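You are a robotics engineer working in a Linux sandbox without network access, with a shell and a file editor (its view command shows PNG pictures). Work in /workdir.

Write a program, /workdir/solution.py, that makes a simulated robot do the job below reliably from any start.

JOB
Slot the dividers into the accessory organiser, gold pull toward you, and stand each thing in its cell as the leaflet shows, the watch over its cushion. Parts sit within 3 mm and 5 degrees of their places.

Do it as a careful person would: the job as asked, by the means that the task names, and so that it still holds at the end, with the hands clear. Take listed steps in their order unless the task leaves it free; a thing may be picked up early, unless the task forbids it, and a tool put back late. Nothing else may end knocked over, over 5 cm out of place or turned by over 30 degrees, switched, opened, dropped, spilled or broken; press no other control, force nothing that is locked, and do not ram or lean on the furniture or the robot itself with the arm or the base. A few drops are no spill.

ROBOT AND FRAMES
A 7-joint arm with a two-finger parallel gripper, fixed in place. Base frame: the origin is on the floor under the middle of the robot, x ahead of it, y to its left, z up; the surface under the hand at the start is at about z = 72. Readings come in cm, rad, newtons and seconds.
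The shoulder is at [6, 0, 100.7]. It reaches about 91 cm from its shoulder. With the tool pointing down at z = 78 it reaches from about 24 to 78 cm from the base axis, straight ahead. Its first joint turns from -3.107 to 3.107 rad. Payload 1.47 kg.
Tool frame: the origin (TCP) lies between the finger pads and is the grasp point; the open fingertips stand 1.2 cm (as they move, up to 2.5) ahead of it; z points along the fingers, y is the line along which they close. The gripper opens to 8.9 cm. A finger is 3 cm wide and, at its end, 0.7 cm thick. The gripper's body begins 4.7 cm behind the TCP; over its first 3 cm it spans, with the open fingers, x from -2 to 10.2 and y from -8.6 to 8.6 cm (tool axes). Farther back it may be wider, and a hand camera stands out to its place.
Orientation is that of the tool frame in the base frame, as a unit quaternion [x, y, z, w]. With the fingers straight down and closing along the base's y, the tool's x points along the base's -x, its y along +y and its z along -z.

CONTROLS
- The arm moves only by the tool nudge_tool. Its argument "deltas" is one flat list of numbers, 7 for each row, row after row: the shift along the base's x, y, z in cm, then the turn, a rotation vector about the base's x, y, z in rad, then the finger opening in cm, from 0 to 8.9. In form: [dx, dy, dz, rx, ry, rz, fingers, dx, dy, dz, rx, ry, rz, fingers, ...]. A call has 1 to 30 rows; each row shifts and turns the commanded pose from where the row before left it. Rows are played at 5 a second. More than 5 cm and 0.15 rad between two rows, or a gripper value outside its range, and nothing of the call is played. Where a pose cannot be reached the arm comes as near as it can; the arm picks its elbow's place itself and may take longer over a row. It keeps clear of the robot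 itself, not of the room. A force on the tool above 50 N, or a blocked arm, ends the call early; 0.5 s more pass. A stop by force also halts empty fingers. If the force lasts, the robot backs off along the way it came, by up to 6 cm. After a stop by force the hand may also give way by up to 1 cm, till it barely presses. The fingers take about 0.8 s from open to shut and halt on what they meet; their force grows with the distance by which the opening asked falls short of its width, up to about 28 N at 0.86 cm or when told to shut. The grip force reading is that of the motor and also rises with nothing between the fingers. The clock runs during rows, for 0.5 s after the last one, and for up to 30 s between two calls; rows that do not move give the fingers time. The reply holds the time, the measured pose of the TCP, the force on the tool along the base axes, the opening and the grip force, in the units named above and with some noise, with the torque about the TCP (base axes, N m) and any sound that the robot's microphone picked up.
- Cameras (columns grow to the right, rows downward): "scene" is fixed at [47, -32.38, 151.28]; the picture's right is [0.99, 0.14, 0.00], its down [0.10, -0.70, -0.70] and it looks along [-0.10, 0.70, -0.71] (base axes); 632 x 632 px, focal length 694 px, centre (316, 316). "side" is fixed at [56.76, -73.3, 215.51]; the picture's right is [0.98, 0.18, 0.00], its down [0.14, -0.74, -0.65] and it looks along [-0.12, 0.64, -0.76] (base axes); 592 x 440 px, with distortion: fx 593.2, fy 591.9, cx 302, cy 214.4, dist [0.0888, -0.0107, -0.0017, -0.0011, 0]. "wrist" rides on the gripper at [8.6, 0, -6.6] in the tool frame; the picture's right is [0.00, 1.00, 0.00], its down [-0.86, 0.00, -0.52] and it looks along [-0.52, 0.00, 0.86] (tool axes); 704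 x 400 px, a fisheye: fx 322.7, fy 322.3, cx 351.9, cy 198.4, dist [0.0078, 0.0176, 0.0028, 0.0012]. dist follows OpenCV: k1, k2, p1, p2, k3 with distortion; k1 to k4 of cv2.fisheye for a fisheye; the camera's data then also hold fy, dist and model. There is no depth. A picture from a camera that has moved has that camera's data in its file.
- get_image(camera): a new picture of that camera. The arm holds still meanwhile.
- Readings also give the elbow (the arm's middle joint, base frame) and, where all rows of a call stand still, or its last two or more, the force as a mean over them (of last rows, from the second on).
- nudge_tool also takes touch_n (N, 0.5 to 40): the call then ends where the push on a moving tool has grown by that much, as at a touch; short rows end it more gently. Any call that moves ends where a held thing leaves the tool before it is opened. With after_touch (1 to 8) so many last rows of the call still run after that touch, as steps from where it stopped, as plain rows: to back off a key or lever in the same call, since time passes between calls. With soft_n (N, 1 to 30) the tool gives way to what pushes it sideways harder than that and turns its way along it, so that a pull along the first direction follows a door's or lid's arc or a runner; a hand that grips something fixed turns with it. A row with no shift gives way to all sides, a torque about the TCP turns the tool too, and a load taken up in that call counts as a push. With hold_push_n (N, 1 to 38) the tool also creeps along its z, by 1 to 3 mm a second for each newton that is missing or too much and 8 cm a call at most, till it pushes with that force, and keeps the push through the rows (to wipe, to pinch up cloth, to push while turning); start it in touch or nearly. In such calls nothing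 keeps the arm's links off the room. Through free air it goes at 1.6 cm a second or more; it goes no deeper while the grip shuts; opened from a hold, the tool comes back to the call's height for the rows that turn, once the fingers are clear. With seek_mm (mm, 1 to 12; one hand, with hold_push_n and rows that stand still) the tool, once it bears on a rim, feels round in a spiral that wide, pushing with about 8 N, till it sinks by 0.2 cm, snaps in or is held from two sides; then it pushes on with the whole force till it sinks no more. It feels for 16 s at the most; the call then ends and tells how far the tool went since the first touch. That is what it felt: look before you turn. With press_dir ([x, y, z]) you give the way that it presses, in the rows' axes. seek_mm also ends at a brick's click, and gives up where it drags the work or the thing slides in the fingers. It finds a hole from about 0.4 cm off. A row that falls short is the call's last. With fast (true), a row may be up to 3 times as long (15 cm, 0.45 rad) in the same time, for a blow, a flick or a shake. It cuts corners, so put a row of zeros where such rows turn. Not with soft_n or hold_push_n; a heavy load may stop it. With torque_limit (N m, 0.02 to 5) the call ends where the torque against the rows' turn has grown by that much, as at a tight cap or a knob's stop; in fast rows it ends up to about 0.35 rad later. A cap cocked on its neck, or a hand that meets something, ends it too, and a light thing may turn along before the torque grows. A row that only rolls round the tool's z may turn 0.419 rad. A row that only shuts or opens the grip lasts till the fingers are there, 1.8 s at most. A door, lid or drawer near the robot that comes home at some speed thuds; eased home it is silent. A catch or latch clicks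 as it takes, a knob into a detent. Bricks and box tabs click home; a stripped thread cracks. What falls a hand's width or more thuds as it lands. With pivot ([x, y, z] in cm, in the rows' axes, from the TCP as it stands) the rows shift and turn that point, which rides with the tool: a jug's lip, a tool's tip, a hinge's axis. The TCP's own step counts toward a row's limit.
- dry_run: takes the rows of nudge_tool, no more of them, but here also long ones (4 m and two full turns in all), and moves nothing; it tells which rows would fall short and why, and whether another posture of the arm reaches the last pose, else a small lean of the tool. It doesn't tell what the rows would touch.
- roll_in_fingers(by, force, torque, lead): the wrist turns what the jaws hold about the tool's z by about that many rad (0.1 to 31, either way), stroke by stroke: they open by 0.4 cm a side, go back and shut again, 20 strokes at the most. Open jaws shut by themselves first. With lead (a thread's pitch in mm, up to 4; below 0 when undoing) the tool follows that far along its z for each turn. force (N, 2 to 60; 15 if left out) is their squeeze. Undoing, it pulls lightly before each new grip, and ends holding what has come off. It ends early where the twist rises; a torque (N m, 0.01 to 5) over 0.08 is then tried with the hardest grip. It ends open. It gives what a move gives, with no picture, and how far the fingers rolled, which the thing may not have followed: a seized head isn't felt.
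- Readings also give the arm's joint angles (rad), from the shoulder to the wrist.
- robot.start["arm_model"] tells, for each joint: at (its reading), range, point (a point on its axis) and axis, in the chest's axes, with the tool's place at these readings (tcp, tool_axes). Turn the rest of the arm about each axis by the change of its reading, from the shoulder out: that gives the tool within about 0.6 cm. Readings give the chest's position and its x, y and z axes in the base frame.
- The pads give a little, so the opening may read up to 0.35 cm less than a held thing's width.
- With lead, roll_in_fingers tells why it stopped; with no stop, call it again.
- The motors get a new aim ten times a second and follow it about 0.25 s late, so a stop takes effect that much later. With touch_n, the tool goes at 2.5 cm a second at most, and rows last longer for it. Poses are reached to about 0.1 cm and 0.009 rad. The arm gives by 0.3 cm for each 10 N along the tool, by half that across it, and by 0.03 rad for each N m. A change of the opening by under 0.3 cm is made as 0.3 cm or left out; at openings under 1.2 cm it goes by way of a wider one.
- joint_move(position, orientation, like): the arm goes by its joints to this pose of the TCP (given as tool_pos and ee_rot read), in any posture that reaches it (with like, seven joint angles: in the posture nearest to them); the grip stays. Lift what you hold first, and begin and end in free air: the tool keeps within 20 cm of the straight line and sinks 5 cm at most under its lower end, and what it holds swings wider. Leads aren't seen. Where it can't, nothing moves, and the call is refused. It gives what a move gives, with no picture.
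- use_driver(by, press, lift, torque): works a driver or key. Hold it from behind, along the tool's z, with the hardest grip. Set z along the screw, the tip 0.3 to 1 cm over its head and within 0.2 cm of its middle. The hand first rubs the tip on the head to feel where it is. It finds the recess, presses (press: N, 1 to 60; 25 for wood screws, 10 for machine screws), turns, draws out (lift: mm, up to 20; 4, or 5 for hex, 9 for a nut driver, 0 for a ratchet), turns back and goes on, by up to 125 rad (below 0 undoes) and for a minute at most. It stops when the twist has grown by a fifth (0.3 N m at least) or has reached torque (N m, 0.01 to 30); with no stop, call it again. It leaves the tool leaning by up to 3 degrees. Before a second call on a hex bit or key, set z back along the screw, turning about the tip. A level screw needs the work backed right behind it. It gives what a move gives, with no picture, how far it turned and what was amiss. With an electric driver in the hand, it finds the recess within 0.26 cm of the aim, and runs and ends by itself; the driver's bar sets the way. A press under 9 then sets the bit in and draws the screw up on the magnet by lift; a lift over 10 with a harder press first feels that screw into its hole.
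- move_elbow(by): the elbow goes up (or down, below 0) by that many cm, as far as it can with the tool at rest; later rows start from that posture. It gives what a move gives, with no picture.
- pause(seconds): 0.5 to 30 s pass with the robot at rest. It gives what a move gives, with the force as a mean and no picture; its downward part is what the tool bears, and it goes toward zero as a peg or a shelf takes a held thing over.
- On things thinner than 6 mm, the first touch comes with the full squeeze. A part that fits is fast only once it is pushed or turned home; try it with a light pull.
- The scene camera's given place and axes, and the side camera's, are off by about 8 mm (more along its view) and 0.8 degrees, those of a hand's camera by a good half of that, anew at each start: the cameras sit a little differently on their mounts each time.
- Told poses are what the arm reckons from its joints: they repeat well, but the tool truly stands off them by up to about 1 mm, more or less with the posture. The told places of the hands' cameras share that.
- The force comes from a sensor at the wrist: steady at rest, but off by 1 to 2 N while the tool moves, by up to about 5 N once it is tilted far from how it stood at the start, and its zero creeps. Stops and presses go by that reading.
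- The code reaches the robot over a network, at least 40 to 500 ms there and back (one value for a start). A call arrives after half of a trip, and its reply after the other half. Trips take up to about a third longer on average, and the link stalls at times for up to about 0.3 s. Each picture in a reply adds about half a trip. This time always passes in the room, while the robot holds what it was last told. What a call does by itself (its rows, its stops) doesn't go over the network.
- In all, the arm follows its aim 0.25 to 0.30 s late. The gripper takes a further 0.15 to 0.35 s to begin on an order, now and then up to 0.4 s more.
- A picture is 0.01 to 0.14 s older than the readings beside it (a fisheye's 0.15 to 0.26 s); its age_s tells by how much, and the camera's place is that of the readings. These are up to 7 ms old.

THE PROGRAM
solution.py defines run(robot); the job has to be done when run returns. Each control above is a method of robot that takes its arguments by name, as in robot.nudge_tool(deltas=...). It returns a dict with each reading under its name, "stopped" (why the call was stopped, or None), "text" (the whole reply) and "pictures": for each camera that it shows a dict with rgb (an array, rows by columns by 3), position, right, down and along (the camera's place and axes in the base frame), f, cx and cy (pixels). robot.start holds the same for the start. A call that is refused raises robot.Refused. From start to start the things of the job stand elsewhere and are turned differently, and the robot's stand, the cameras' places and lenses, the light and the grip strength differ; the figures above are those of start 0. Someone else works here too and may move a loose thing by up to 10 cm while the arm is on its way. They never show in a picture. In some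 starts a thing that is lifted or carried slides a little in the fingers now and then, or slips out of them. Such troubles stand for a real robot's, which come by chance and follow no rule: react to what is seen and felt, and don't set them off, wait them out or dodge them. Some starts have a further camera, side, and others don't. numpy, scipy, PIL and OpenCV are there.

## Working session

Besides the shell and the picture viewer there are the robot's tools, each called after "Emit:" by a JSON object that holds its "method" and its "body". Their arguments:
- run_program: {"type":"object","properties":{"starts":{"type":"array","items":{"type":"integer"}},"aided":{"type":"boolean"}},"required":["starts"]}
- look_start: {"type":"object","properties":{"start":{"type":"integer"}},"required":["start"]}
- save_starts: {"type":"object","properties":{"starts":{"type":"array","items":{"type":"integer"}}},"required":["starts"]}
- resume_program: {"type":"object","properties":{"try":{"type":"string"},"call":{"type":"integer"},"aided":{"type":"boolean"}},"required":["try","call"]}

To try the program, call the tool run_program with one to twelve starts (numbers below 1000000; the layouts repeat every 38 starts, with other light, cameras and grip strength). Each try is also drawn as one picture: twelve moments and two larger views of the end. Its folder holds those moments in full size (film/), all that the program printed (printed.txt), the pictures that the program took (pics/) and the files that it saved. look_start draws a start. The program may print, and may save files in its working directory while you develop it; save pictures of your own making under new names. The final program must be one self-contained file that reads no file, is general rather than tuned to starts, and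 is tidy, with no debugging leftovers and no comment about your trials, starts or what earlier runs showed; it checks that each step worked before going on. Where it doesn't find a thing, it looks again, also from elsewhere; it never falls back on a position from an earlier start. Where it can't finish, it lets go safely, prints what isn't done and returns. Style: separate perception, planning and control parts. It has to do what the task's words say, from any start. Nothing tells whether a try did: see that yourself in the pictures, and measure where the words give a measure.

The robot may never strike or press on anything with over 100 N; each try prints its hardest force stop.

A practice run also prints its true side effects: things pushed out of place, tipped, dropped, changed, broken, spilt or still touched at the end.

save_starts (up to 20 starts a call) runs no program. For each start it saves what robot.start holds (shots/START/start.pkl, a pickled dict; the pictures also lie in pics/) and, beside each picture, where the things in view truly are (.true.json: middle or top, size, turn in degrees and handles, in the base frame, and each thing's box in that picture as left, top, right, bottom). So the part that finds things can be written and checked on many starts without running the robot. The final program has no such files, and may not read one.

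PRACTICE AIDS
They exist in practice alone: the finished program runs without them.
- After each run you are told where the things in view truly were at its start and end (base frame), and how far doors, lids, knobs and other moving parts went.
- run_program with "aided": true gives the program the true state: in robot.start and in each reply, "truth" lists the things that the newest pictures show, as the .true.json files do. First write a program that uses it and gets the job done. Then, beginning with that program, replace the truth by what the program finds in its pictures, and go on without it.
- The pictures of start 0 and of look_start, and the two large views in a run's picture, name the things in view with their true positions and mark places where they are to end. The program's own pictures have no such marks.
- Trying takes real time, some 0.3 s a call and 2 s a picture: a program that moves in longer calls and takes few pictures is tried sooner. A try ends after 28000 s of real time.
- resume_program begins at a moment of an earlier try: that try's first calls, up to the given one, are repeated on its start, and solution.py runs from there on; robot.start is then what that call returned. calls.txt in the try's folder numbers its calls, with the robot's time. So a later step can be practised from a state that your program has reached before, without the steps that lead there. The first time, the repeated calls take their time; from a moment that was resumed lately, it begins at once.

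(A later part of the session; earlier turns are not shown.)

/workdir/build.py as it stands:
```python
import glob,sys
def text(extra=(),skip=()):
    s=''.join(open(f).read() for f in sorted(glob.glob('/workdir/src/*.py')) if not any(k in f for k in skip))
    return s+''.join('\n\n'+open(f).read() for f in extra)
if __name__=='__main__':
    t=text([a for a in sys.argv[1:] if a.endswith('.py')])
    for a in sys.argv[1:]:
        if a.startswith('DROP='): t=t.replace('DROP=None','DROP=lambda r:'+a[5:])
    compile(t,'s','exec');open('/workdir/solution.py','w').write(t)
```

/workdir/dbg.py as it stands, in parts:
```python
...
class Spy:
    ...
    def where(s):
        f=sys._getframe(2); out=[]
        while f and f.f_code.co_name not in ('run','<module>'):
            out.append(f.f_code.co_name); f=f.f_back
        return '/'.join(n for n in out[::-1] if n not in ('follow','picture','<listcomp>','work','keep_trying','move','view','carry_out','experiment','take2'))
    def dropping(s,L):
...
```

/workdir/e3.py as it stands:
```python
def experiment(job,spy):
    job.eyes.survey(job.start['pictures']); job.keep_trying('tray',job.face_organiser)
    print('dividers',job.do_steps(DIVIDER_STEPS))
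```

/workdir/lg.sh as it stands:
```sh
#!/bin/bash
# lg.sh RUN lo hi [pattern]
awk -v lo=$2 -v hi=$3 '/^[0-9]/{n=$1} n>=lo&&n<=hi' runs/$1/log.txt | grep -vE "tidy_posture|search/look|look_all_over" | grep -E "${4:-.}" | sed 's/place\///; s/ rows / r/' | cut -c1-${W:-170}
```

```bash
cd /workdir && sed -i "s/'work','keep_trying'/'work','do_steps','keep_trying'/" dbg.py && W=190 ./lg.sh 018_start2 108 175 "#|take|slot|carry|go " | grep -v "refit organiser" | head -40; python3 build.py dbg.py e3.py "DROP=[0,1,2,3]"
```

```text
109 234s do_steps/take/travel r14 p 15.54 69.21 83.30 F 0.4 -0.2 -0.1 M 0.02 0.05 0.00 w 8.88 g 0 
111 236s do_steps/take/grip r1 p 15.54 69.21 83.30 F 0.5 -0.2 -0.2 M 0.02 0.07 0.00 w 2.55 g 0 
112 238s do_steps/take/reach_in/feel r6 p 15.54 69.25 80.45 F 0.4 -0.2 0.0 M 0.00 0.06 0.01 w 2.55 g 0 
113 241s do_steps/take/reach_in/feel r14 p 15.55 69.26 76.38 F 0.2 -0.1 -0.1 M -0.01 0.03 0.01 w 2.55 g 0 
114 243s do_steps/take/grip r1 p 15.52 69.25 76.37 F 0.3 0.0 -0.1 M -0.01 0.05 0.02 w 0.39 g 26 
116 245s do_steps/go r6 p 15.50 69.27 78.44 F 0.5 -0.1 -0.3 M -0.01 0.08 -0.01 w 0.39 g 26 
117 247s do_steps/go r4 p 15.49 69.26 85.24 F 0.6 0.0 -0.9 M -0.02 0.08 0.00 w 0.39 g 26 
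    # lose short divider (0.0s)
    # TROUBLE ('it slipped out of the fingers',)
120 251s do_steps/come_clear/go r1 p 20.60 58.86 85.28 F 0.3 -0.2 0.0 M 0.00 0.04 0.00 w 0.00 g 22 
    # search 1.02 1.10 1.11 1.13 1.03 1.06 0.89 1.19 0.89 1.02 0.95 1.05 0.85 1.10 0.72 (9.9s)
    # refit short divider True score 1.19 mid [18.22, 63.48, 74.4] yaw 113.1 tilt 0.0 (0.1s)
    # transfer short divider final True cost 0.9 grasp [0.0, 0.0, 4.2] [lee 0.48 open 2.60 lean 0 p [18.22, 63.48, 77.11]] [lee 1.10 open 2.60 lean 0 p [26.86, 45.87, 78.38]] (1.7s)
159 330s do_steps/take/travel r14 p 18.17 63.45 83.26 F 0.2 -0.4 -0.4 M 0.03 0.02 0.00 w 8.88 g 0 
161 332s do_steps/take/grip r1 p 18.18 63.44 83.29 F 0.4 -0.2 -0.2 M 0.01 0.05 0.02 w 2.55 g 0 
162 334s do_steps/take/reach_in/feel r5 p 18.23 63.43 81.14 F 0.8 -0.5 0.1 M 0.06 0.08 0.02 w 2.55 g 0 
163 338s do_steps/take/reach_in/feel r14 p 18.16 63.44 77.06 F 0.1 -0.2 0.0 M 0.02 0.00 0.01 w 2.55 g 0 
164 339s do_steps/take/grip r1 p 18.16 63.43 77.04 F 0.2 -0.1 0.0 M 0.02 0.02 0.00 w 0.39 g 26 
166 341s do_steps/go r6 p 18.22 63.43 79.10 F 0.4 -0.4 -0.5 M 0.03 0.06 0.00 w 0.39 g 26 
167 343s do_steps/go r4 p 18.24 63.36 85.92 F -0.1 -0.2 -0.4 M 0.01 -0.01 0.00 w 0.39 g 25 
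170 349s do_steps/slot_in/feel r7 p 26.91 45.88 83.30 F -0.1 -0.5 -0.2 M 0.04 -0.01 0.02 w 0.39 g 26 
171 350s do_steps/slot_in r3 p 26.91 45.91 83.35 F -0.1 -0.5 -0.2 M 0.05 -0.01 0.01 w 0.39 g 26 
172 355s do_steps/slot_in/feel r30 p 26.86 45.92 81.25 F -0.1 -0.7 0.2 M 0.01 0.03 0.00 w 0.39 g 25 STOP 23
173 357s do_steps/slot_in/check_load r3 p 26.86 45.93 81.26 F 0.0 -0.7 -0.1 M 0.01 0.05 0.00 w 0.39 g 26 
174 358s do_steps/slot_in r4 p 26.86 45.93 81.26 F 0.0 -0.6 0.0 M 0.01 0.05 0.00 w 0.39 g 26 
175 359s do_steps/slot_in/feel r30 p 26.86 45.92 81.25 F 0.1 -0.6 0.2 M 0.03 0.01 0.00 w 0.39 g 26 STOP 2
```

Emit:
{"method": "run_program", "body": {"starts": [2,12], "aided": true}}

```text
start 2: the program ran to its end; ended at 2517 s after 1180 calls; force stops 1, the hardest at 50 N; side effects: none; picture: runs/019_start2/film.png
truly, at the start (base frame, cm): accessory organiser middle [28.9, 43.0, 75.0], turned -45.0 degrees; long divider middle [1.7, 55.5, 74.4], turned -45.0 degrees; short divider middle [6.3, 60.1, 74.4], turned -45.0 degrees; long divider middle [10.9, 64.7, 74.4], turned -45.0 degrees; short divider middle [15.5, 69.3, 74.4], turned -45.0 degrees; coiled tan belt middle [47.9, 17.5, 74.9], turned 150.0 degrees; amber scent bottle middle [59.3, 30.5, 76.5], turned -55.0 degrees; coiled navy belt middle [51.8, 34.9, 74.9], turned 113.0 degrees; red nail varnish middle [32.6, 12.4, 75.6], turned -133.0 degrees; watch cushion middle [39.2, 31.4, 75.9], turned -36.0 degrees; white nail varnish middle [65.5, 25.5, 76.5], turned -90.0 degrees; purple ring case middle [64.1, 16.7, 75.2], turned 162.0 degrees; green balm pot middle [56.6, 19.6, 75.2], turned 71.0 degrees; teal ring case middle [66.6, 40.1, 74.3], turned -83.0 degrees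; gold bangle watch middle [44.5, 3.4, 73.8], turned 94.0 degrees; blue felt board middle [28.6, 42.8, 73.0], turned -45.0 degrees
truly, at the end (base frame, cm): accessory organiser middle [28.9, 43.1, 75.0], turned -45.0 degrees; long divider middle [31.5, 45.7, 75.7], turned -45.0 degrees; short divider middle [19.8, 42.2, 77.4], turned -89.0 degrees; long divider middle [27.2, 41.3, 75.7], turned -45.0 degrees; short divider middle [26.9, 46.0, 75.7], turned -135.0 degrees; coiled tan belt middle [47.9, 17.5, 74.9], turned 150.0 degrees; amber scent bottle middle [59.3, 30.5, 76.5], turned -55.0 degrees; coiled navy belt middle [51.8, 34.9, 74.9], turned 113.0 degrees; red nail varnish middle [32.6, 12.4, 75.6], turned -133.0 degrees; watch cushion middle [39.2, 31.4, 75.9], turned -36.0 degrees; white nail varnish middle [65.5, 25.5, 76.5], turned -90.0 degrees; purple ring case middle [64.1, 16.7, 75.2], turned 162.0 degrees; green balm pot middle [56.6, 19.6, 75.2], turned 71.0 degrees; teal ring case middle [66.6, 40.1, 74.3], turned -83.0 degrees; gold bangle watch middle [44.5, 3.4, 73.8], turned 94.0 degrees; blue felt board middle [28.6, 42.8, 73.0], turned -45.0 degrees
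<drop long divider 55> [58] long divider: it slipped out of the fingers
<drop long divider 167> [170] long divider: it slipped out of the fingers
[232] long divider: it slipped out of the fingers
<drop short divider 294> [297] short divider: it slipped out of the fingers
[346] short divider: it slipped out of the fingers
<drop short divider 437> [440] short divider: it slipped out of the fingers
[493] short divider: the fingers met something
[512] short divider: the fingers met something
[533] short divider: the fingers met something
[556] short divider: the fingers met something
[575] short divider: the fingers met something
[594] short divider: the fingers met something
[613] short divider: the fingers met something
[632] short divider: the fingers met something
[651] short divider: the fingers met something
[670] short divider: the fingers met something
[689] short divider: the fingers met something
[710] short divider: the fingers met something
[729] short divider: the fingers met something
[748] short divider: the fingers met something
[767] short divider: the fingers met something
[786] short divider: the fingers met something
[808] short divider: the grip is wrong
[829] short divider: the fingers met something
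[848] short divider: the fingers met something
[867] short divider: the fingers met something
[886] short divider: the fingers met something
[908] short divider: the grip is wrong
[929] short divider: the fingers met something
[948] short divider: the fingers met something
[969] short divider: the fingers met something
[988] short divider: the fingers met something
[1007] short divider: the fingers met something
[1026] short divider: the fingers met something
[1048] short divider: the grip is wrong
[1067] short divider: the fingers met something
[1086] short divider: the fingers met something
[1107] short divider: the fingers met something
[1126] short divider: the fingers met something
[1145] short divider: the fingers met something
dividers False
calls 1180 time 2516 cpu 536

start 12: the program ran to its end; ended at 886 s after 444 calls; force stops 0; side effects: none; picture: runs/019_start12/film.png
truly, at the start (base frame, cm): accessory organiser middle [26.4, 50.0, 75.0], turned 41.0 degrees; long divider middle [-1.5, 60.0, 74.4], turned -45.0 degrees; short divider middle [3.1, 64.6, 74.4], turned -45.0 degrees; long divider middle [7.7, 69.1, 74.4], turned -45.0 degrees; short divider middle [12.3, 73.7, 74.4], turned -45.0 degrees; coiled tan belt middle [57.6, 15.0, 74.6], turned -19.0 degrees; amber scent bottle middle [53.6, 39.5, 76.5], turned 59.0 degrees; coiled navy belt middle [35.0, 27.0, 74.9], turned -68.0 degrees; red nail varnish middle [50.7, 4.1, 75.6], turned -137.0 degrees; watch cushion middle [21.9, 23.5, 75.4], turned -37.0 degrees; white nail varnish middle [32.8, 11.9, 75.6], turned 116.0 degrees; purple ring case middle [45.1, 12.5, 75.2], turned -146.0 degrees; green balm pot middle [45.0, 42.6, 75.2], turned 19.0 degrees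; teal ring case middle [37.2, 18.5, 75.2], turned -69.0 degrees; gold bangle watch middle [57.6, 26.8, 73.8], turned 108.0 degrees; blue felt board middle [25.3, 47.2, 73.0], turned -45.0 degrees
truly, at the end (base frame, cm): accessory organiser middle [25.1, 48.1, 75.0], turned -45.0 degrees; long divider middle [23.3, 46.4, 75.7], turned -45.0 degrees; short divider middle [28.0, 46.1, 75.7], turned -135.0 degrees; long divider middle [27.7, 50.8, 75.7], turned 135.0 degrees; short divider middle [23.1, 51.1, 75.7], turned -135.0 degrees; coiled tan belt middle [57.6, 15.0, 74.6], turned -19.0 degrees; amber scent bottle middle [53.6, 39.5, 76.5], turned 59.0 degrees; coiled navy belt middle [35.0, 27.0, 74.9], turned -68.0 degrees; red nail varnish middle [50.7, 4.1, 75.6], turned -137.0 degrees; watch cushion middle [21.9, 23.5, 75.4], turned -37.0 degrees; white nail varnish middle [32.8, 11.9, 75.6], turned 116.0 degrees; purple ring case middle [45.1, 12.5, 75.2], turned -146.0 degrees; green balm pot middle [45.0, 42.6, 75.2], turned 19.0 degrees; teal ring case middle [37.2, 18.5, 75.2], turned -69.0 degrees; gold bangle watch middle [57.6, 26.8, 73.8], turned 108.0 degrees; blue felt board middle [25.3, 47.2, 73.0], turned -45.0 degrees
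<drop long divider 69> [72] long divider: it slipped out of the fingers
<drop long divider 173> [176] long divider: it slipped out of the fingers
<drop short divider 271> [274] short divider: it slipped out of the fingers
<drop short divider 363> [366] short divider: it slipped out of the fingers
dividers True
calls 444 time 885 cpu 95
```

```bash
cd /workdir && W=200 ./lg.sh 019_start2 436 540 "#|take" | grep -v "refit organiser" | head -50; grep -E "transfer|TROUBLE" runs/019_start2/log.txt | head -24 | cut -c1-190; grep -n "50 N\|above" runs/019_start2/log.txt | head -3 | cut -c1-220; grep -E "transfer" runs/019_start12/log.txt | cut -c1-190
```

```text
    # INJECT short divider row 1 of 15
    # lose short divider (0.0s)
    # TROUBLE ('it slipped out of the fingers',)
    # search 0.97 1.11 1.11 1.03 1.12 1.06 0.88 1.21 0.89 1.00 0.96 1.04 0.85 1.09 0.72 (9.5s)
    # refit short divider True score 1.19 mid [8.73, 55.45, 73.83] yaw 122.3 tilt 117.3 (0.1s)
    # transfer short divider final False cost 4.6 grasp [2.67, -2.8, 1.5] [lee 0.44 open 4.20 lean 27 p [6.22, 57.0, 76.32]] [lee 0.70 open 5.20 lean 0 p [19.77, 44.64, 80.19]] (9.6s)
486 959s take/travel r17 p 3.19 55.10 83.27 F -0.8 -0.9 0.0 M 0.07 -0.11 -0.01 w 8.88 g 0 
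488 961s take/grip r1 p 3.19 55.11 83.26 F -0.7 -0.8 0.1 M 0.06 -0.10 -0.01 w 4.23 g 0 
489 963s take/reach_in/feel r8 p 4.67 56.08 79.88 F -0.7 -0.8 0.4 M 0.05 -0.08 0.00 w 4.23 g 0 
490 967s take/reach_in/feel r14 p 6.22 57.06 76.40 F -0.9 -1.0 0.3 M 0.08 -0.10 0.01 w 4.23 g 0 
491 969s take/reach_in/feel r17 p 6.34 57.08 76.20 F -0.6 -1.1 0.8 M 0.07 -0.08 0.02 w 4.23 g 0 STOP 9
492 971s take/let_go/go r6 p 5.14 56.35 78.78 F -0.5 -0.6 0.1 M 0.04 -0.05 0.00 w 4.23 g 0 
493 973s take/let_go/go r3 p 3.21 55.06 83.24 F -0.4 -0.7 0.3 M 0.06 -0.04 0.01 w 4.23 g 0 
    # TROUBLE ('the fingers met something',)
    # refit short divider True score 1.19 mid [8.72, 55.49, 73.78] yaw 122.4 tilt 116.8 (0.1s)
    # transfer short divider final False cost 4.7 grasp [-0.0, -2.8, 1.5] [lee 0.25 open 4.20 lean 27 p [7.65, 54.81, 76.28]] [lee 0.70 open 5.20 lean 0 p [19.76, 41.97, 80.19]] (8.8s)
505 1001s take/travel r17 p 4.76 52.84 83.30 F -0.6 -0.7 0.2 M 0.04 -0.06 -0.01 w 8.88 g 0 
507 1004s take/grip r1 p 4.76 52.84 83.30 F -0.6 -0.7 0.3 M 0.04 -0.05 -0.01 w 4.17 g 0 
508 1006s take/reach_in/feel r8 p 6.13 53.79 79.87 F -0.5 -1.0 0.2 M 0.08 -0.06 0.01 w 4.17 g 0 
509 1009s take/reach_in/feel r14 p 7.72 54.85 76.28 F -0.8 -0.7 0.3 M 0.03 -0.07 -0.02 w 4.17 g 0 
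510 1011s take/reach_in/feel r17 p 7.73 54.82 76.18 F -0.7 -0.8 0.3 M 0.06 -0.08 0.00 w 4.17 g 0 STOP 4
511 1013s take/let_go/go r6 p 6.61 54.09 78.87 F -0.7 -0.7 -0.1 M 0.05 -0.10 -0.01 w 4.17 g 0 
512 1014s take/let_go/go r3 p 4.67 52.90 83.34 F -0.7 -0.9 0.4 M 0.07 -0.08 -0.01 w 4.17 g 0 
    # TROUBLE ('the fingers met something',)
    # refit short divider True score 1.20 mid [8.73, 55.46, 73.82] yaw 122.5 tilt 117.4 (0.1s)
    # transfer short divider final False cost 5.1 grasp [-5.33, -2.8, 1.5] [lee 0.41 open 4.20 lean 27 p [10.5, 50.27, 76.31]] [lee 0.80 open 5.20 lean 0 p [19.75, 36.65, 80.18]] (9.0s)
526 1045s take/travel r17 p 7.53 48.22 83.26 F -0.7 -0.9 0.3 M 0.07 -0.08 0.00 w 8.85 g 0 
528 1048s take/grip r1 p 7.52 48.23 83.27 F -0.7 -0.7 0.4 M 0.04 -0.07 -0.01 w 4.20 g 0 
529 1050s take/reach_in/feel r8 p 9.00 49.29 79.83 F -0.7 -0.6 0.4 M 0.01 -0.07 -0.02 w 4.20 g 0 
530 1054s take/reach_in/feel r14 p 10.44 50.31 76.31 F -0.6 -0.8 0.3 M 0.06 -0.05 0.00 w 4.20 g 0 
531 1056s take/reach_in/feel r17 p 10.51 50.31 76.21 F -0.7 -1.0 0.6 M 0.05 -0.06 0.00 w 4.20 g 0 STOP 6
532 1058s take/let_go/go r6 p 9.38 49.60 78.87 F -0.5 -0.9 0.1 M 0.07 -0.07 0.01 w 4.20 g 0 
533 1059s take/let_go/go r3 p 7.54 48.31 83.25 F -0.7 -0.7 0.3 M 0.03 -0.07 0.00 w 4.20 g 0 
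    # TROUBLE ('the fingers met something',)
    # transfer long divider final True cost 0.1 grasp [0.0, 0.0, 3.53] [lee 1.10 open 2.60 lean 0 p [1.77, 55.45, 76.47]] [lee 1.02 open 2.60 lean 0 p [31.52, 45.6, 77.72]] (1.8s)
    # TROUBLE ('it slipped out of the fingers',)
    # transfer long divider final False cost 5.8 grasp [-7.08, 0.0, 3.47] [lee 0.82 open 5.40 lean 57 p [16.67, 50.24, 80.16]] [lee 1.10 open 2.60 lean 36 p [9.1, 43.87, 76.25]] (6.4s)
    # transfer long divider final True cost 0.1 grasp [0.0, 0.0, 3.53] [lee 1.10 open 2.60 lean 0 p [14.31, 38.67, 76.44]] [lee 1.02 open 2.60 lean 0 p [31.52, 45.61, 77.71]] (1.1s)
    # transfer long divider final True cost 0.1 grasp [0.0, 0.0, 3.53] [lee 1.10 open 2.60 lean 0 p [10.97, 64.62, 76.41]] [lee 1.02 open 2.60 lean 0 p [27.14, 41.21, 77.71]] (1.0s)
    # TROUBLE ('it slipped out of the fingers',)
    # transfer long divider final True cost 0.2 grasp [0.0, 0.0, 3.53] [lee 1.10 open 2.60 lean 17 p [17.52, 54.25, 79.3]] [lee 1.02 open 2.60 lean 0 p [27.13, 41.22, 77.72]] (0.9s)
    # TROUBLE ('it slipped out of the fingers',)
    # transfer short divider final True cost 0.1 grasp [0.0, 0.0, 3.53] [lee 1.10 open 2.60 lean 0 p [15.56, 69.23, 76.42]] [lee 1.02 open 2.60 lean 0 p [26.86, 45.88, 77.7]] (1.8s)
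    # TROUBLE ('it slipped out of the fingers',)
    # transfer short divider final True cost 1.1 grasp [0.0, 0.0, 3.53] [lee 0.20 open 0.80 lean 0 p [17.72, 64.08, 76.35]] [lee 1.02 open 2.60 lean 0 p [26.87, 45.88, 77.73]] (1.4s)
    # TROUBLE ('it slipped out of the fingers',)
    # transfer short divider final True cost 1.0 grasp [0.0, 0.0, 4.2] [lee 0.47 open 2.60 lean 0 p [17.64, 64.18, 77.11]] [lee 1.10 open 2.60 lean 0 p [26.86, 45.88, 78.41]] (1.5s)
    # transfer short divider final True cost 0.1 grasp [0.0, 0.0, 3.53] [lee 1.10 open 2.60 lean 0 p [6.38, 60.03, 76.47]] [lee 1.02 open 2.60 lean 0 p [31.81, 40.94, 77.71]] (1.0s)
    # TROUBLE ('it slipped out of the fingers',)
    # transfer short divider final False cost 4.6 grasp [2.67, -2.8, 1.5] [lee 0.44 open 4.20 lean 27 p [6.22, 57.0, 76.32]] [lee 0.70 open 5.20 lean 0 p [19.77, 44.64, 80.19]] (9.6s)
    # TROUBLE ('the fingers met something',)
    # transfer short divider final False cost 4.7 grasp [-0.0, -2.8, 1.5] [lee 0.25 open 4.20 lean 27 p [7.65, 54.81, 76.28]] [lee 0.70 open 5.20 lean 0 p [19.76, 41.97, 80.19]] (8.8s)
    # TROUBLE ('the fingers met something',)
    # transfer short divider final False cost 5.1 grasp [-5.33, -2.8, 1.5] [lee 0.41 open 4.20 lean 27 p [10.5, 50.27, 76.31]] [lee 0.80 open 5.20 lean 0 p [19.75, 36.65, 80.18]] (9.0s)
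    # TROUBLE ('the fingers met something',)
    # transfer short divider final False cost 5.0 grasp [5.33, -2.8, 1.5] [lee 0.42 open 4.20 lean 27 p [4.8, 59.27, 76.3]] [lee 0.77 open 5.20 lean 0 p [19.76, 47.32, 80.18]] (8.7s)
    # TROUBLE ('the fingers met something',)
    # transfer short divider final False cost 5.2 grasp [-8.0, -2.5, 1.06] [lee 0.80 open 5.20 lean 17 p [12.39, 48.3, 76.22]] [lee 0.52 open 4.20 lean 10 p [20.19, 33.98, 79.88]] (8.8s)
897:1045 2185s place/take/grip rows 1 p 11.71 49.98 76.67 F -0.2 1.8 2.3 M -0.12 0.03 -0.06 w 1.85 g 0 STOP 1: the force on the tool passed its limit at 50 N (the readings are from after the stop)
    # transfer long divider final True cost 0.1 grasp [0.0, 0.0, 3.53] [lee 1.10 open 2.60 lean 0 p [7.75, 69.01, 76.54]] [lee 1.02 open 2.60 lean 0 p [27.73, 50.67, 77.8]] (1.9s)
    # transfer long divider final True cost 0.2 grasp [0.0, 0.0, 3.53] [lee 1.10 open 2.60 lean 13 p [12.72, 64.28, 78.73]] [lee 1.02 open 2.60 lean 0 p [27.71, 50.64, 77.78]] (1.1s)
    # transfer long divider final True cost 0.1 grasp [0.0, 0.0, 3.53] [lee 1.10 open 2.60 lean 0 p [-1.45, 59.83, 76.52]] [lee 1.02 open 2.60 lean 0 p [23.35, 46.29, 77.81]] (1.0s)
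    # transfer long divider final True cost 0.1 grasp [0.0, 0.0, 3.53] [lee 1.10 open 2.60 lean 9 p [21.4, 46.85, 79.51]] [lee 1.02 open 2.60 lean 0 p [23.33, 46.32, 77.78]] (0.9s)
    # transfer short divider final True cost 0.9 grasp [0.31, -0.0, 3.72] [lee 1.10 open 2.60 lean 12 p [12.57, 73.39, 76.73]] [lee 0.84 open 2.60 lean 12 p [22.85, 50.74, 77.97]] (1.9s)
    # transfer short divider final True cost 0.1 grasp [0.0, 0.0, 3.53] [lee 1.10 open 2.60 lean 0 p [21.31, 53.73, 80.89]] [lee 1.02 open 2.60 lean 0 p [23.09, 50.96, 77.78]] (1.1s)
    # transfer short divider final True cost 0.1 grasp [0.0, 0.0, 3.53] [lee 1.10 open 2.60 lean 0 p [3.15, 64.43, 76.57]] [lee 1.02 open 2.60 lean 0 p [28.01, 45.98, 77.79]] (1.1s)
    # transfer short divider final True cost 0.1 grasp [0.0, 0.0, 3.53] [lee 0.99 open 2.60 lean 0 p [21.61, 50.77, 80.8]] [lee 1.02 open 2.60 lean 0 p [28.01, 45.98, 77.75]] (1.0s)
```

View /workdir/runs/019_start2/film.png

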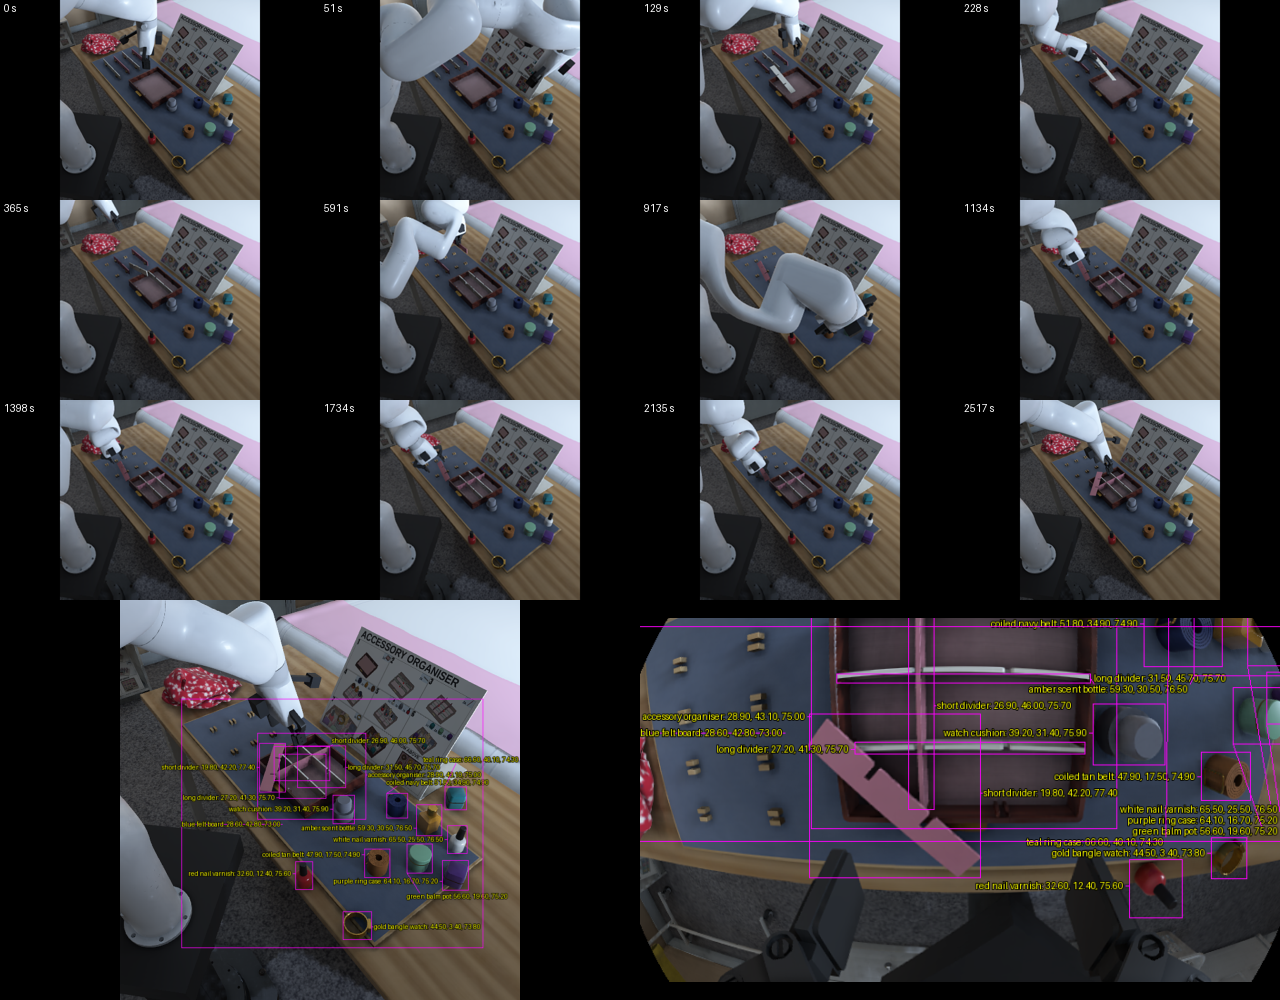

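```bash
cd /workdir && W=200 ./lg.sh 019_start2 1026 1050 "#|take" | grep -v "refit organiser"; W=200 ./lg.sh 019_start2 1146 1180 "#|take|lower|let_go" | grep -v "refit organiser"; W=170 ./lg.sh 019_start2 100 135 "#|take|lower|let_go| go" | grep -v "refit organiser"
```

```text
1026 2141s take/let_go/go r3 p 7.60 48.59 83.35 F -0.5 -0.6 0.3 M 0.04 -0.06 -0.02 w 3.67 g 0 
    # TROUBLE ('the fingers met something',)
    # refit short divider True score 1.19 mid [8.47, 55.42, 73.71] yaw 121.1 tilt 114.2 (0.1s)
    # transfer short divider final False cost 7.8 grasp [-6.54, -2.54, 0.58] [lee 0.64 open 5.20 lean 24 p [11.69, 49.72, 76.4]] [lee 0.20 open 3.40 lean 31 p [20.7, 35.44, 79.92]] (9.5s)
1038 2170s take/travel r18 p 12.88 46.89 83.25 F -0.4 0.3 -0.5 M -0.02 0.03 -0.06 w 8.88 g 0 
1040 2172s take/grip r1 p 12.88 46.89 83.25 F -0.4 0.4 -0.5 M -0.04 0.03 -0.06 w 5.15 g 0 
1041 2174s take/reach_in/feel r8 p 12.40 48.27 80.11 F -0.4 0.4 -0.5 M -0.03 0.02 -0.05 w 5.15 g 0 
1042 2178s take/reach_in/feel r14 p 11.67 49.77 76.47 F -0.4 0.4 -0.5 M -0.02 0.03 -0.04 w 5.15 g 0 
1043 2182s take/reach_in/feel r17 p 11.55 50.05 75.78 F -0.3 0.4 0.0 M -0.07 0.02 -0.05 w 5.15 g 0 STOP 15
1044 2183s take/reach_in/go r1 p 11.64 49.91 75.99 F -0.6 0.7 -0.3 M -0.09 -0.01 -0.04 w 5.15 g 0 
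1045 2185s take/grip r1 p 11.71 49.98 76.67 F -0.2 1.8 2.3 M -0.12 0.03 -0.06 w 1.85 g 0 STOP 1: the force on the tool passed its limit at 50 N (the readings are from after the stop)
1046 2186s take/let_go/grip r1 p 11.68 49.88 76.52 F -0.6 0.2 -0.2 M -0.01 -0.02 -0.06 w 5.21 g 0 
1047 2188s take/let_go/go r6 p 12.15 48.69 79.28 F -0.6 0.6 -0.5 M -0.05 0.01 -0.07 w 5.21 g 0 
1048 2190s take/let_go/go r3 p 12.80 46.76 83.27 F -0.5 0.5 -0.3 M -0.07 0.02 -0.04 w 5.21 g 0 
    # TROUBLE ('the grip is wrong',)
    # refit short divider True score 1.20 mid [8.27, 55.25, 73.7] yaw 120.0 tilt 111.3 (0.1s)
    # transfer short divider final False cost 8.2 grasp [1.46, -2.54, 0.58] [lee 0.86 open 5.20 lean 24 p [7.49, 56.5, 76.4]] [lee 0.17 open 3.70 lean 31 p [20.69, 43.45, 79.92]] (16.1s)
1157 2474s take/travel r12 p 8.90 53.79 83.31 F -0.3 0.3 -0.2 M -0.04 0.03 -0.03 w 8.88 g 0 
1159 2476s take/grip r1 p 8.90 53.78 83.32 F -0.1 0.3 -0.2 M -0.03 0.06 -0.02 w 5.21 g 0 
1160 2478s take/reach_in/feel r8 p 8.29 55.07 80.02 F -0.2 0.4 -0.2 M -0.05 0.04 -0.02 w 5.15 g 0 
1161 2482s take/reach_in/feel r14 p 7.59 56.48 76.38 F -0.3 0.3 0.0 M -0.04 0.02 -0.02 w 5.15 g 0 
1162 2486s take/reach_in/feel r17 p 7.40 56.86 75.60 F -0.4 -0.2 1.8 M -0.06 0.07 -0.01 w 5.21 g 0 
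1163 2488s take/grip r1 p 7.22 56.75 75.78 F -2.3 -2.3 5.5 M -0.15 0.11 -0.09 w 2.97 g 23 
1169 2498s lower/feel r11 p 20.56 43.93 80.41 F -0.4 0.6 -0.4 M -0.05 0.05 -0.02 w 2.97 g 23 
1170 2501s lower/feel r24 p 20.49 43.91 79.48 F -0.7 0.4 -0.2 M -0.04 0.01 -0.03 w 2.97 g 23 STOP 13
1171 2502s lower/check_load r3 p 20.49 43.92 79.48 F -0.7 0.6 -0.4 M -0.05 0.02 -0.03 w 2.97 g 23 
1172 2504s let_go/grip r1 p 20.47 43.92 79.52 F -1.8 0.5 1.0 M -0.02 0.02 -0.01 w 3.72 g 0 
1173 2506s let_go/go r7 p 21.40 42.69 82.03 F -0.3 0.6 -0.6 M -0.03 0.09 -0.03 w 3.72 g 0 
1174 2507s let_go/go r1 p 21.89 41.80 83.21 F -0.7 0.6 -0.4 M -0.05 0.01 -0.04 w 3.72 g 0 
    # refit long divider True score 1.04 mid [31.57, 45.66, 75.78] yaw -45.1 tilt 0.0 (0.2s)
    # refit long divider True score 1.09 mid [27.21, 41.24, 75.71] yaw -45.0 tilt 0.0 (0.2s)
    # refit short divider True score 1.01 mid [26.96, 45.93, 75.72] yaw 45.0 tilt 0.0 (0.2s)
    # refit short divider True score 1.07 mid [19.81, 42.16, 77.46] yaw 91.1 tilt 87.5 (0.1s)
    # refit long divider True score 1.19 mid [21.99, 46.4, 76.8] yaw -57.8 tilt 89.2 (0.1s)
    # in_place 0 False off [-7.3, -6.18, 1.12] angle 89.9 (0.0s)
    # in_place 0 False off [-7.3, -6.18, 1.12] angle 89.9 (0.0s)
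    # transfer long divider final False cost 5.8 grasp [-7.08, 0.0, 3.47] [lee 0.82 open 5.40 lean 57 p [16.67, 50.24, 80.16]] [lee 1.10 open 2.60 lean 36 p [9.1, 43.87, 
102 216s take/travel r12 p 11.87 49.40 83.27 F -0.8 -1.3 0.5 M 0.01 -0.04 0.12 w 8.88 g 0 
104 218s take/grip r1 p 11.89 49.38 83.27 F -0.7 -1.3 0.4 M 0.02 -0.03 0.11 w 5.40 g 0 
105 219s take/reach_in/feel r4 p 13.43 49.57 82.23 F -1.1 -1.4 0.4 M 0.02 -0.06 0.11 w 5.40 g 0 
106 223s take/reach_in/feel r14 p 16.63 50.29 80.16 F -1.2 -1.3 0.6 M 0.00 -0.07 0.09 w 5.40 g 0 
107 224s take/grip r1 p 16.60 50.31 80.17 F -1.1 -1.5 0.5 M 0.03 -0.05 0.12 w 0.39 g 26 
112 236s lower/feel r25 p 9.18 43.85 77.71 F 0.1 -1.1 0.3 M 0.10 -0.02 0.05 w 0.39 g 26 
113 240s lower/feel r24 p 9.17 43.86 76.78 F -0.1 -1.4 0.8 M 0.11 -0.06 0.07 w 0.39 g 26 STOP 12
114 241s lower/check_load r3 p 9.17 43.86 76.78 F -0.2 -1.4 0.6 M 0.12 -0.06 0.08 w 0.39 g 26 
115 242s let_go/grip r1 p 9.17 43.86 76.78 F -0.2 -1.2 0.4 M 0.10 -0.07 0.07 w 2.60 g 0 
116 245s let_go/go r7 p 7.90 45.11 79.24 F 0.1 -1.1 0.1 M 0.07 -0.06 0.05 w 2.60 g 0 
117 246s let_go/go r3 p 5.43 47.43 83.27 F 0.0 -1.1 0.3 M 0.08 -0.04 0.05 w 2.60 g 0 
    # refit long divider True score 1.11 mid [14.31, 38.67, 74.42] yaw -45.0 tilt 0.0 (0.1s)
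    # transfer long divider final True cost 0.1 grasp [0.0, 0.0, 3.53] [lee 1.10 open 2.60 lean 0 p [14.31, 38.67, 76.44]] [lee 1.02 open 2.60 lean 0 p [31.52, 45.61, 77.
126 263s take/travel r17 p 14.39 38.69 83.29 F 0.1 0.2 0.0 M -0.05 0.02 0.00 w 8.88 g 0 
128 265s take/grip r1 p 14.38 38.68 83.29 F 0.2 0.2 0.0 M -0.05 0.03 0.00 w 2.55 g 0 
129 267s take/reach_in/feel r6 p 14.30 38.72 80.50 F 0.3 -0.1 0.0 M -0.02 0.05 0.02 w 2.55 g 0 
130 271s take/reach_in/feel r14 p 14.28 38.71 76.49 F 0.5 -0.1 -0.2 M 0.00 0.08 0.01 w 2.55 g 0 
131 272s take/grip r1 p 14.29 38.69 76.48 F 0.3 -0.2 -0.2 M 0.02 0.04 0.01 w 0.39 g 26 
```

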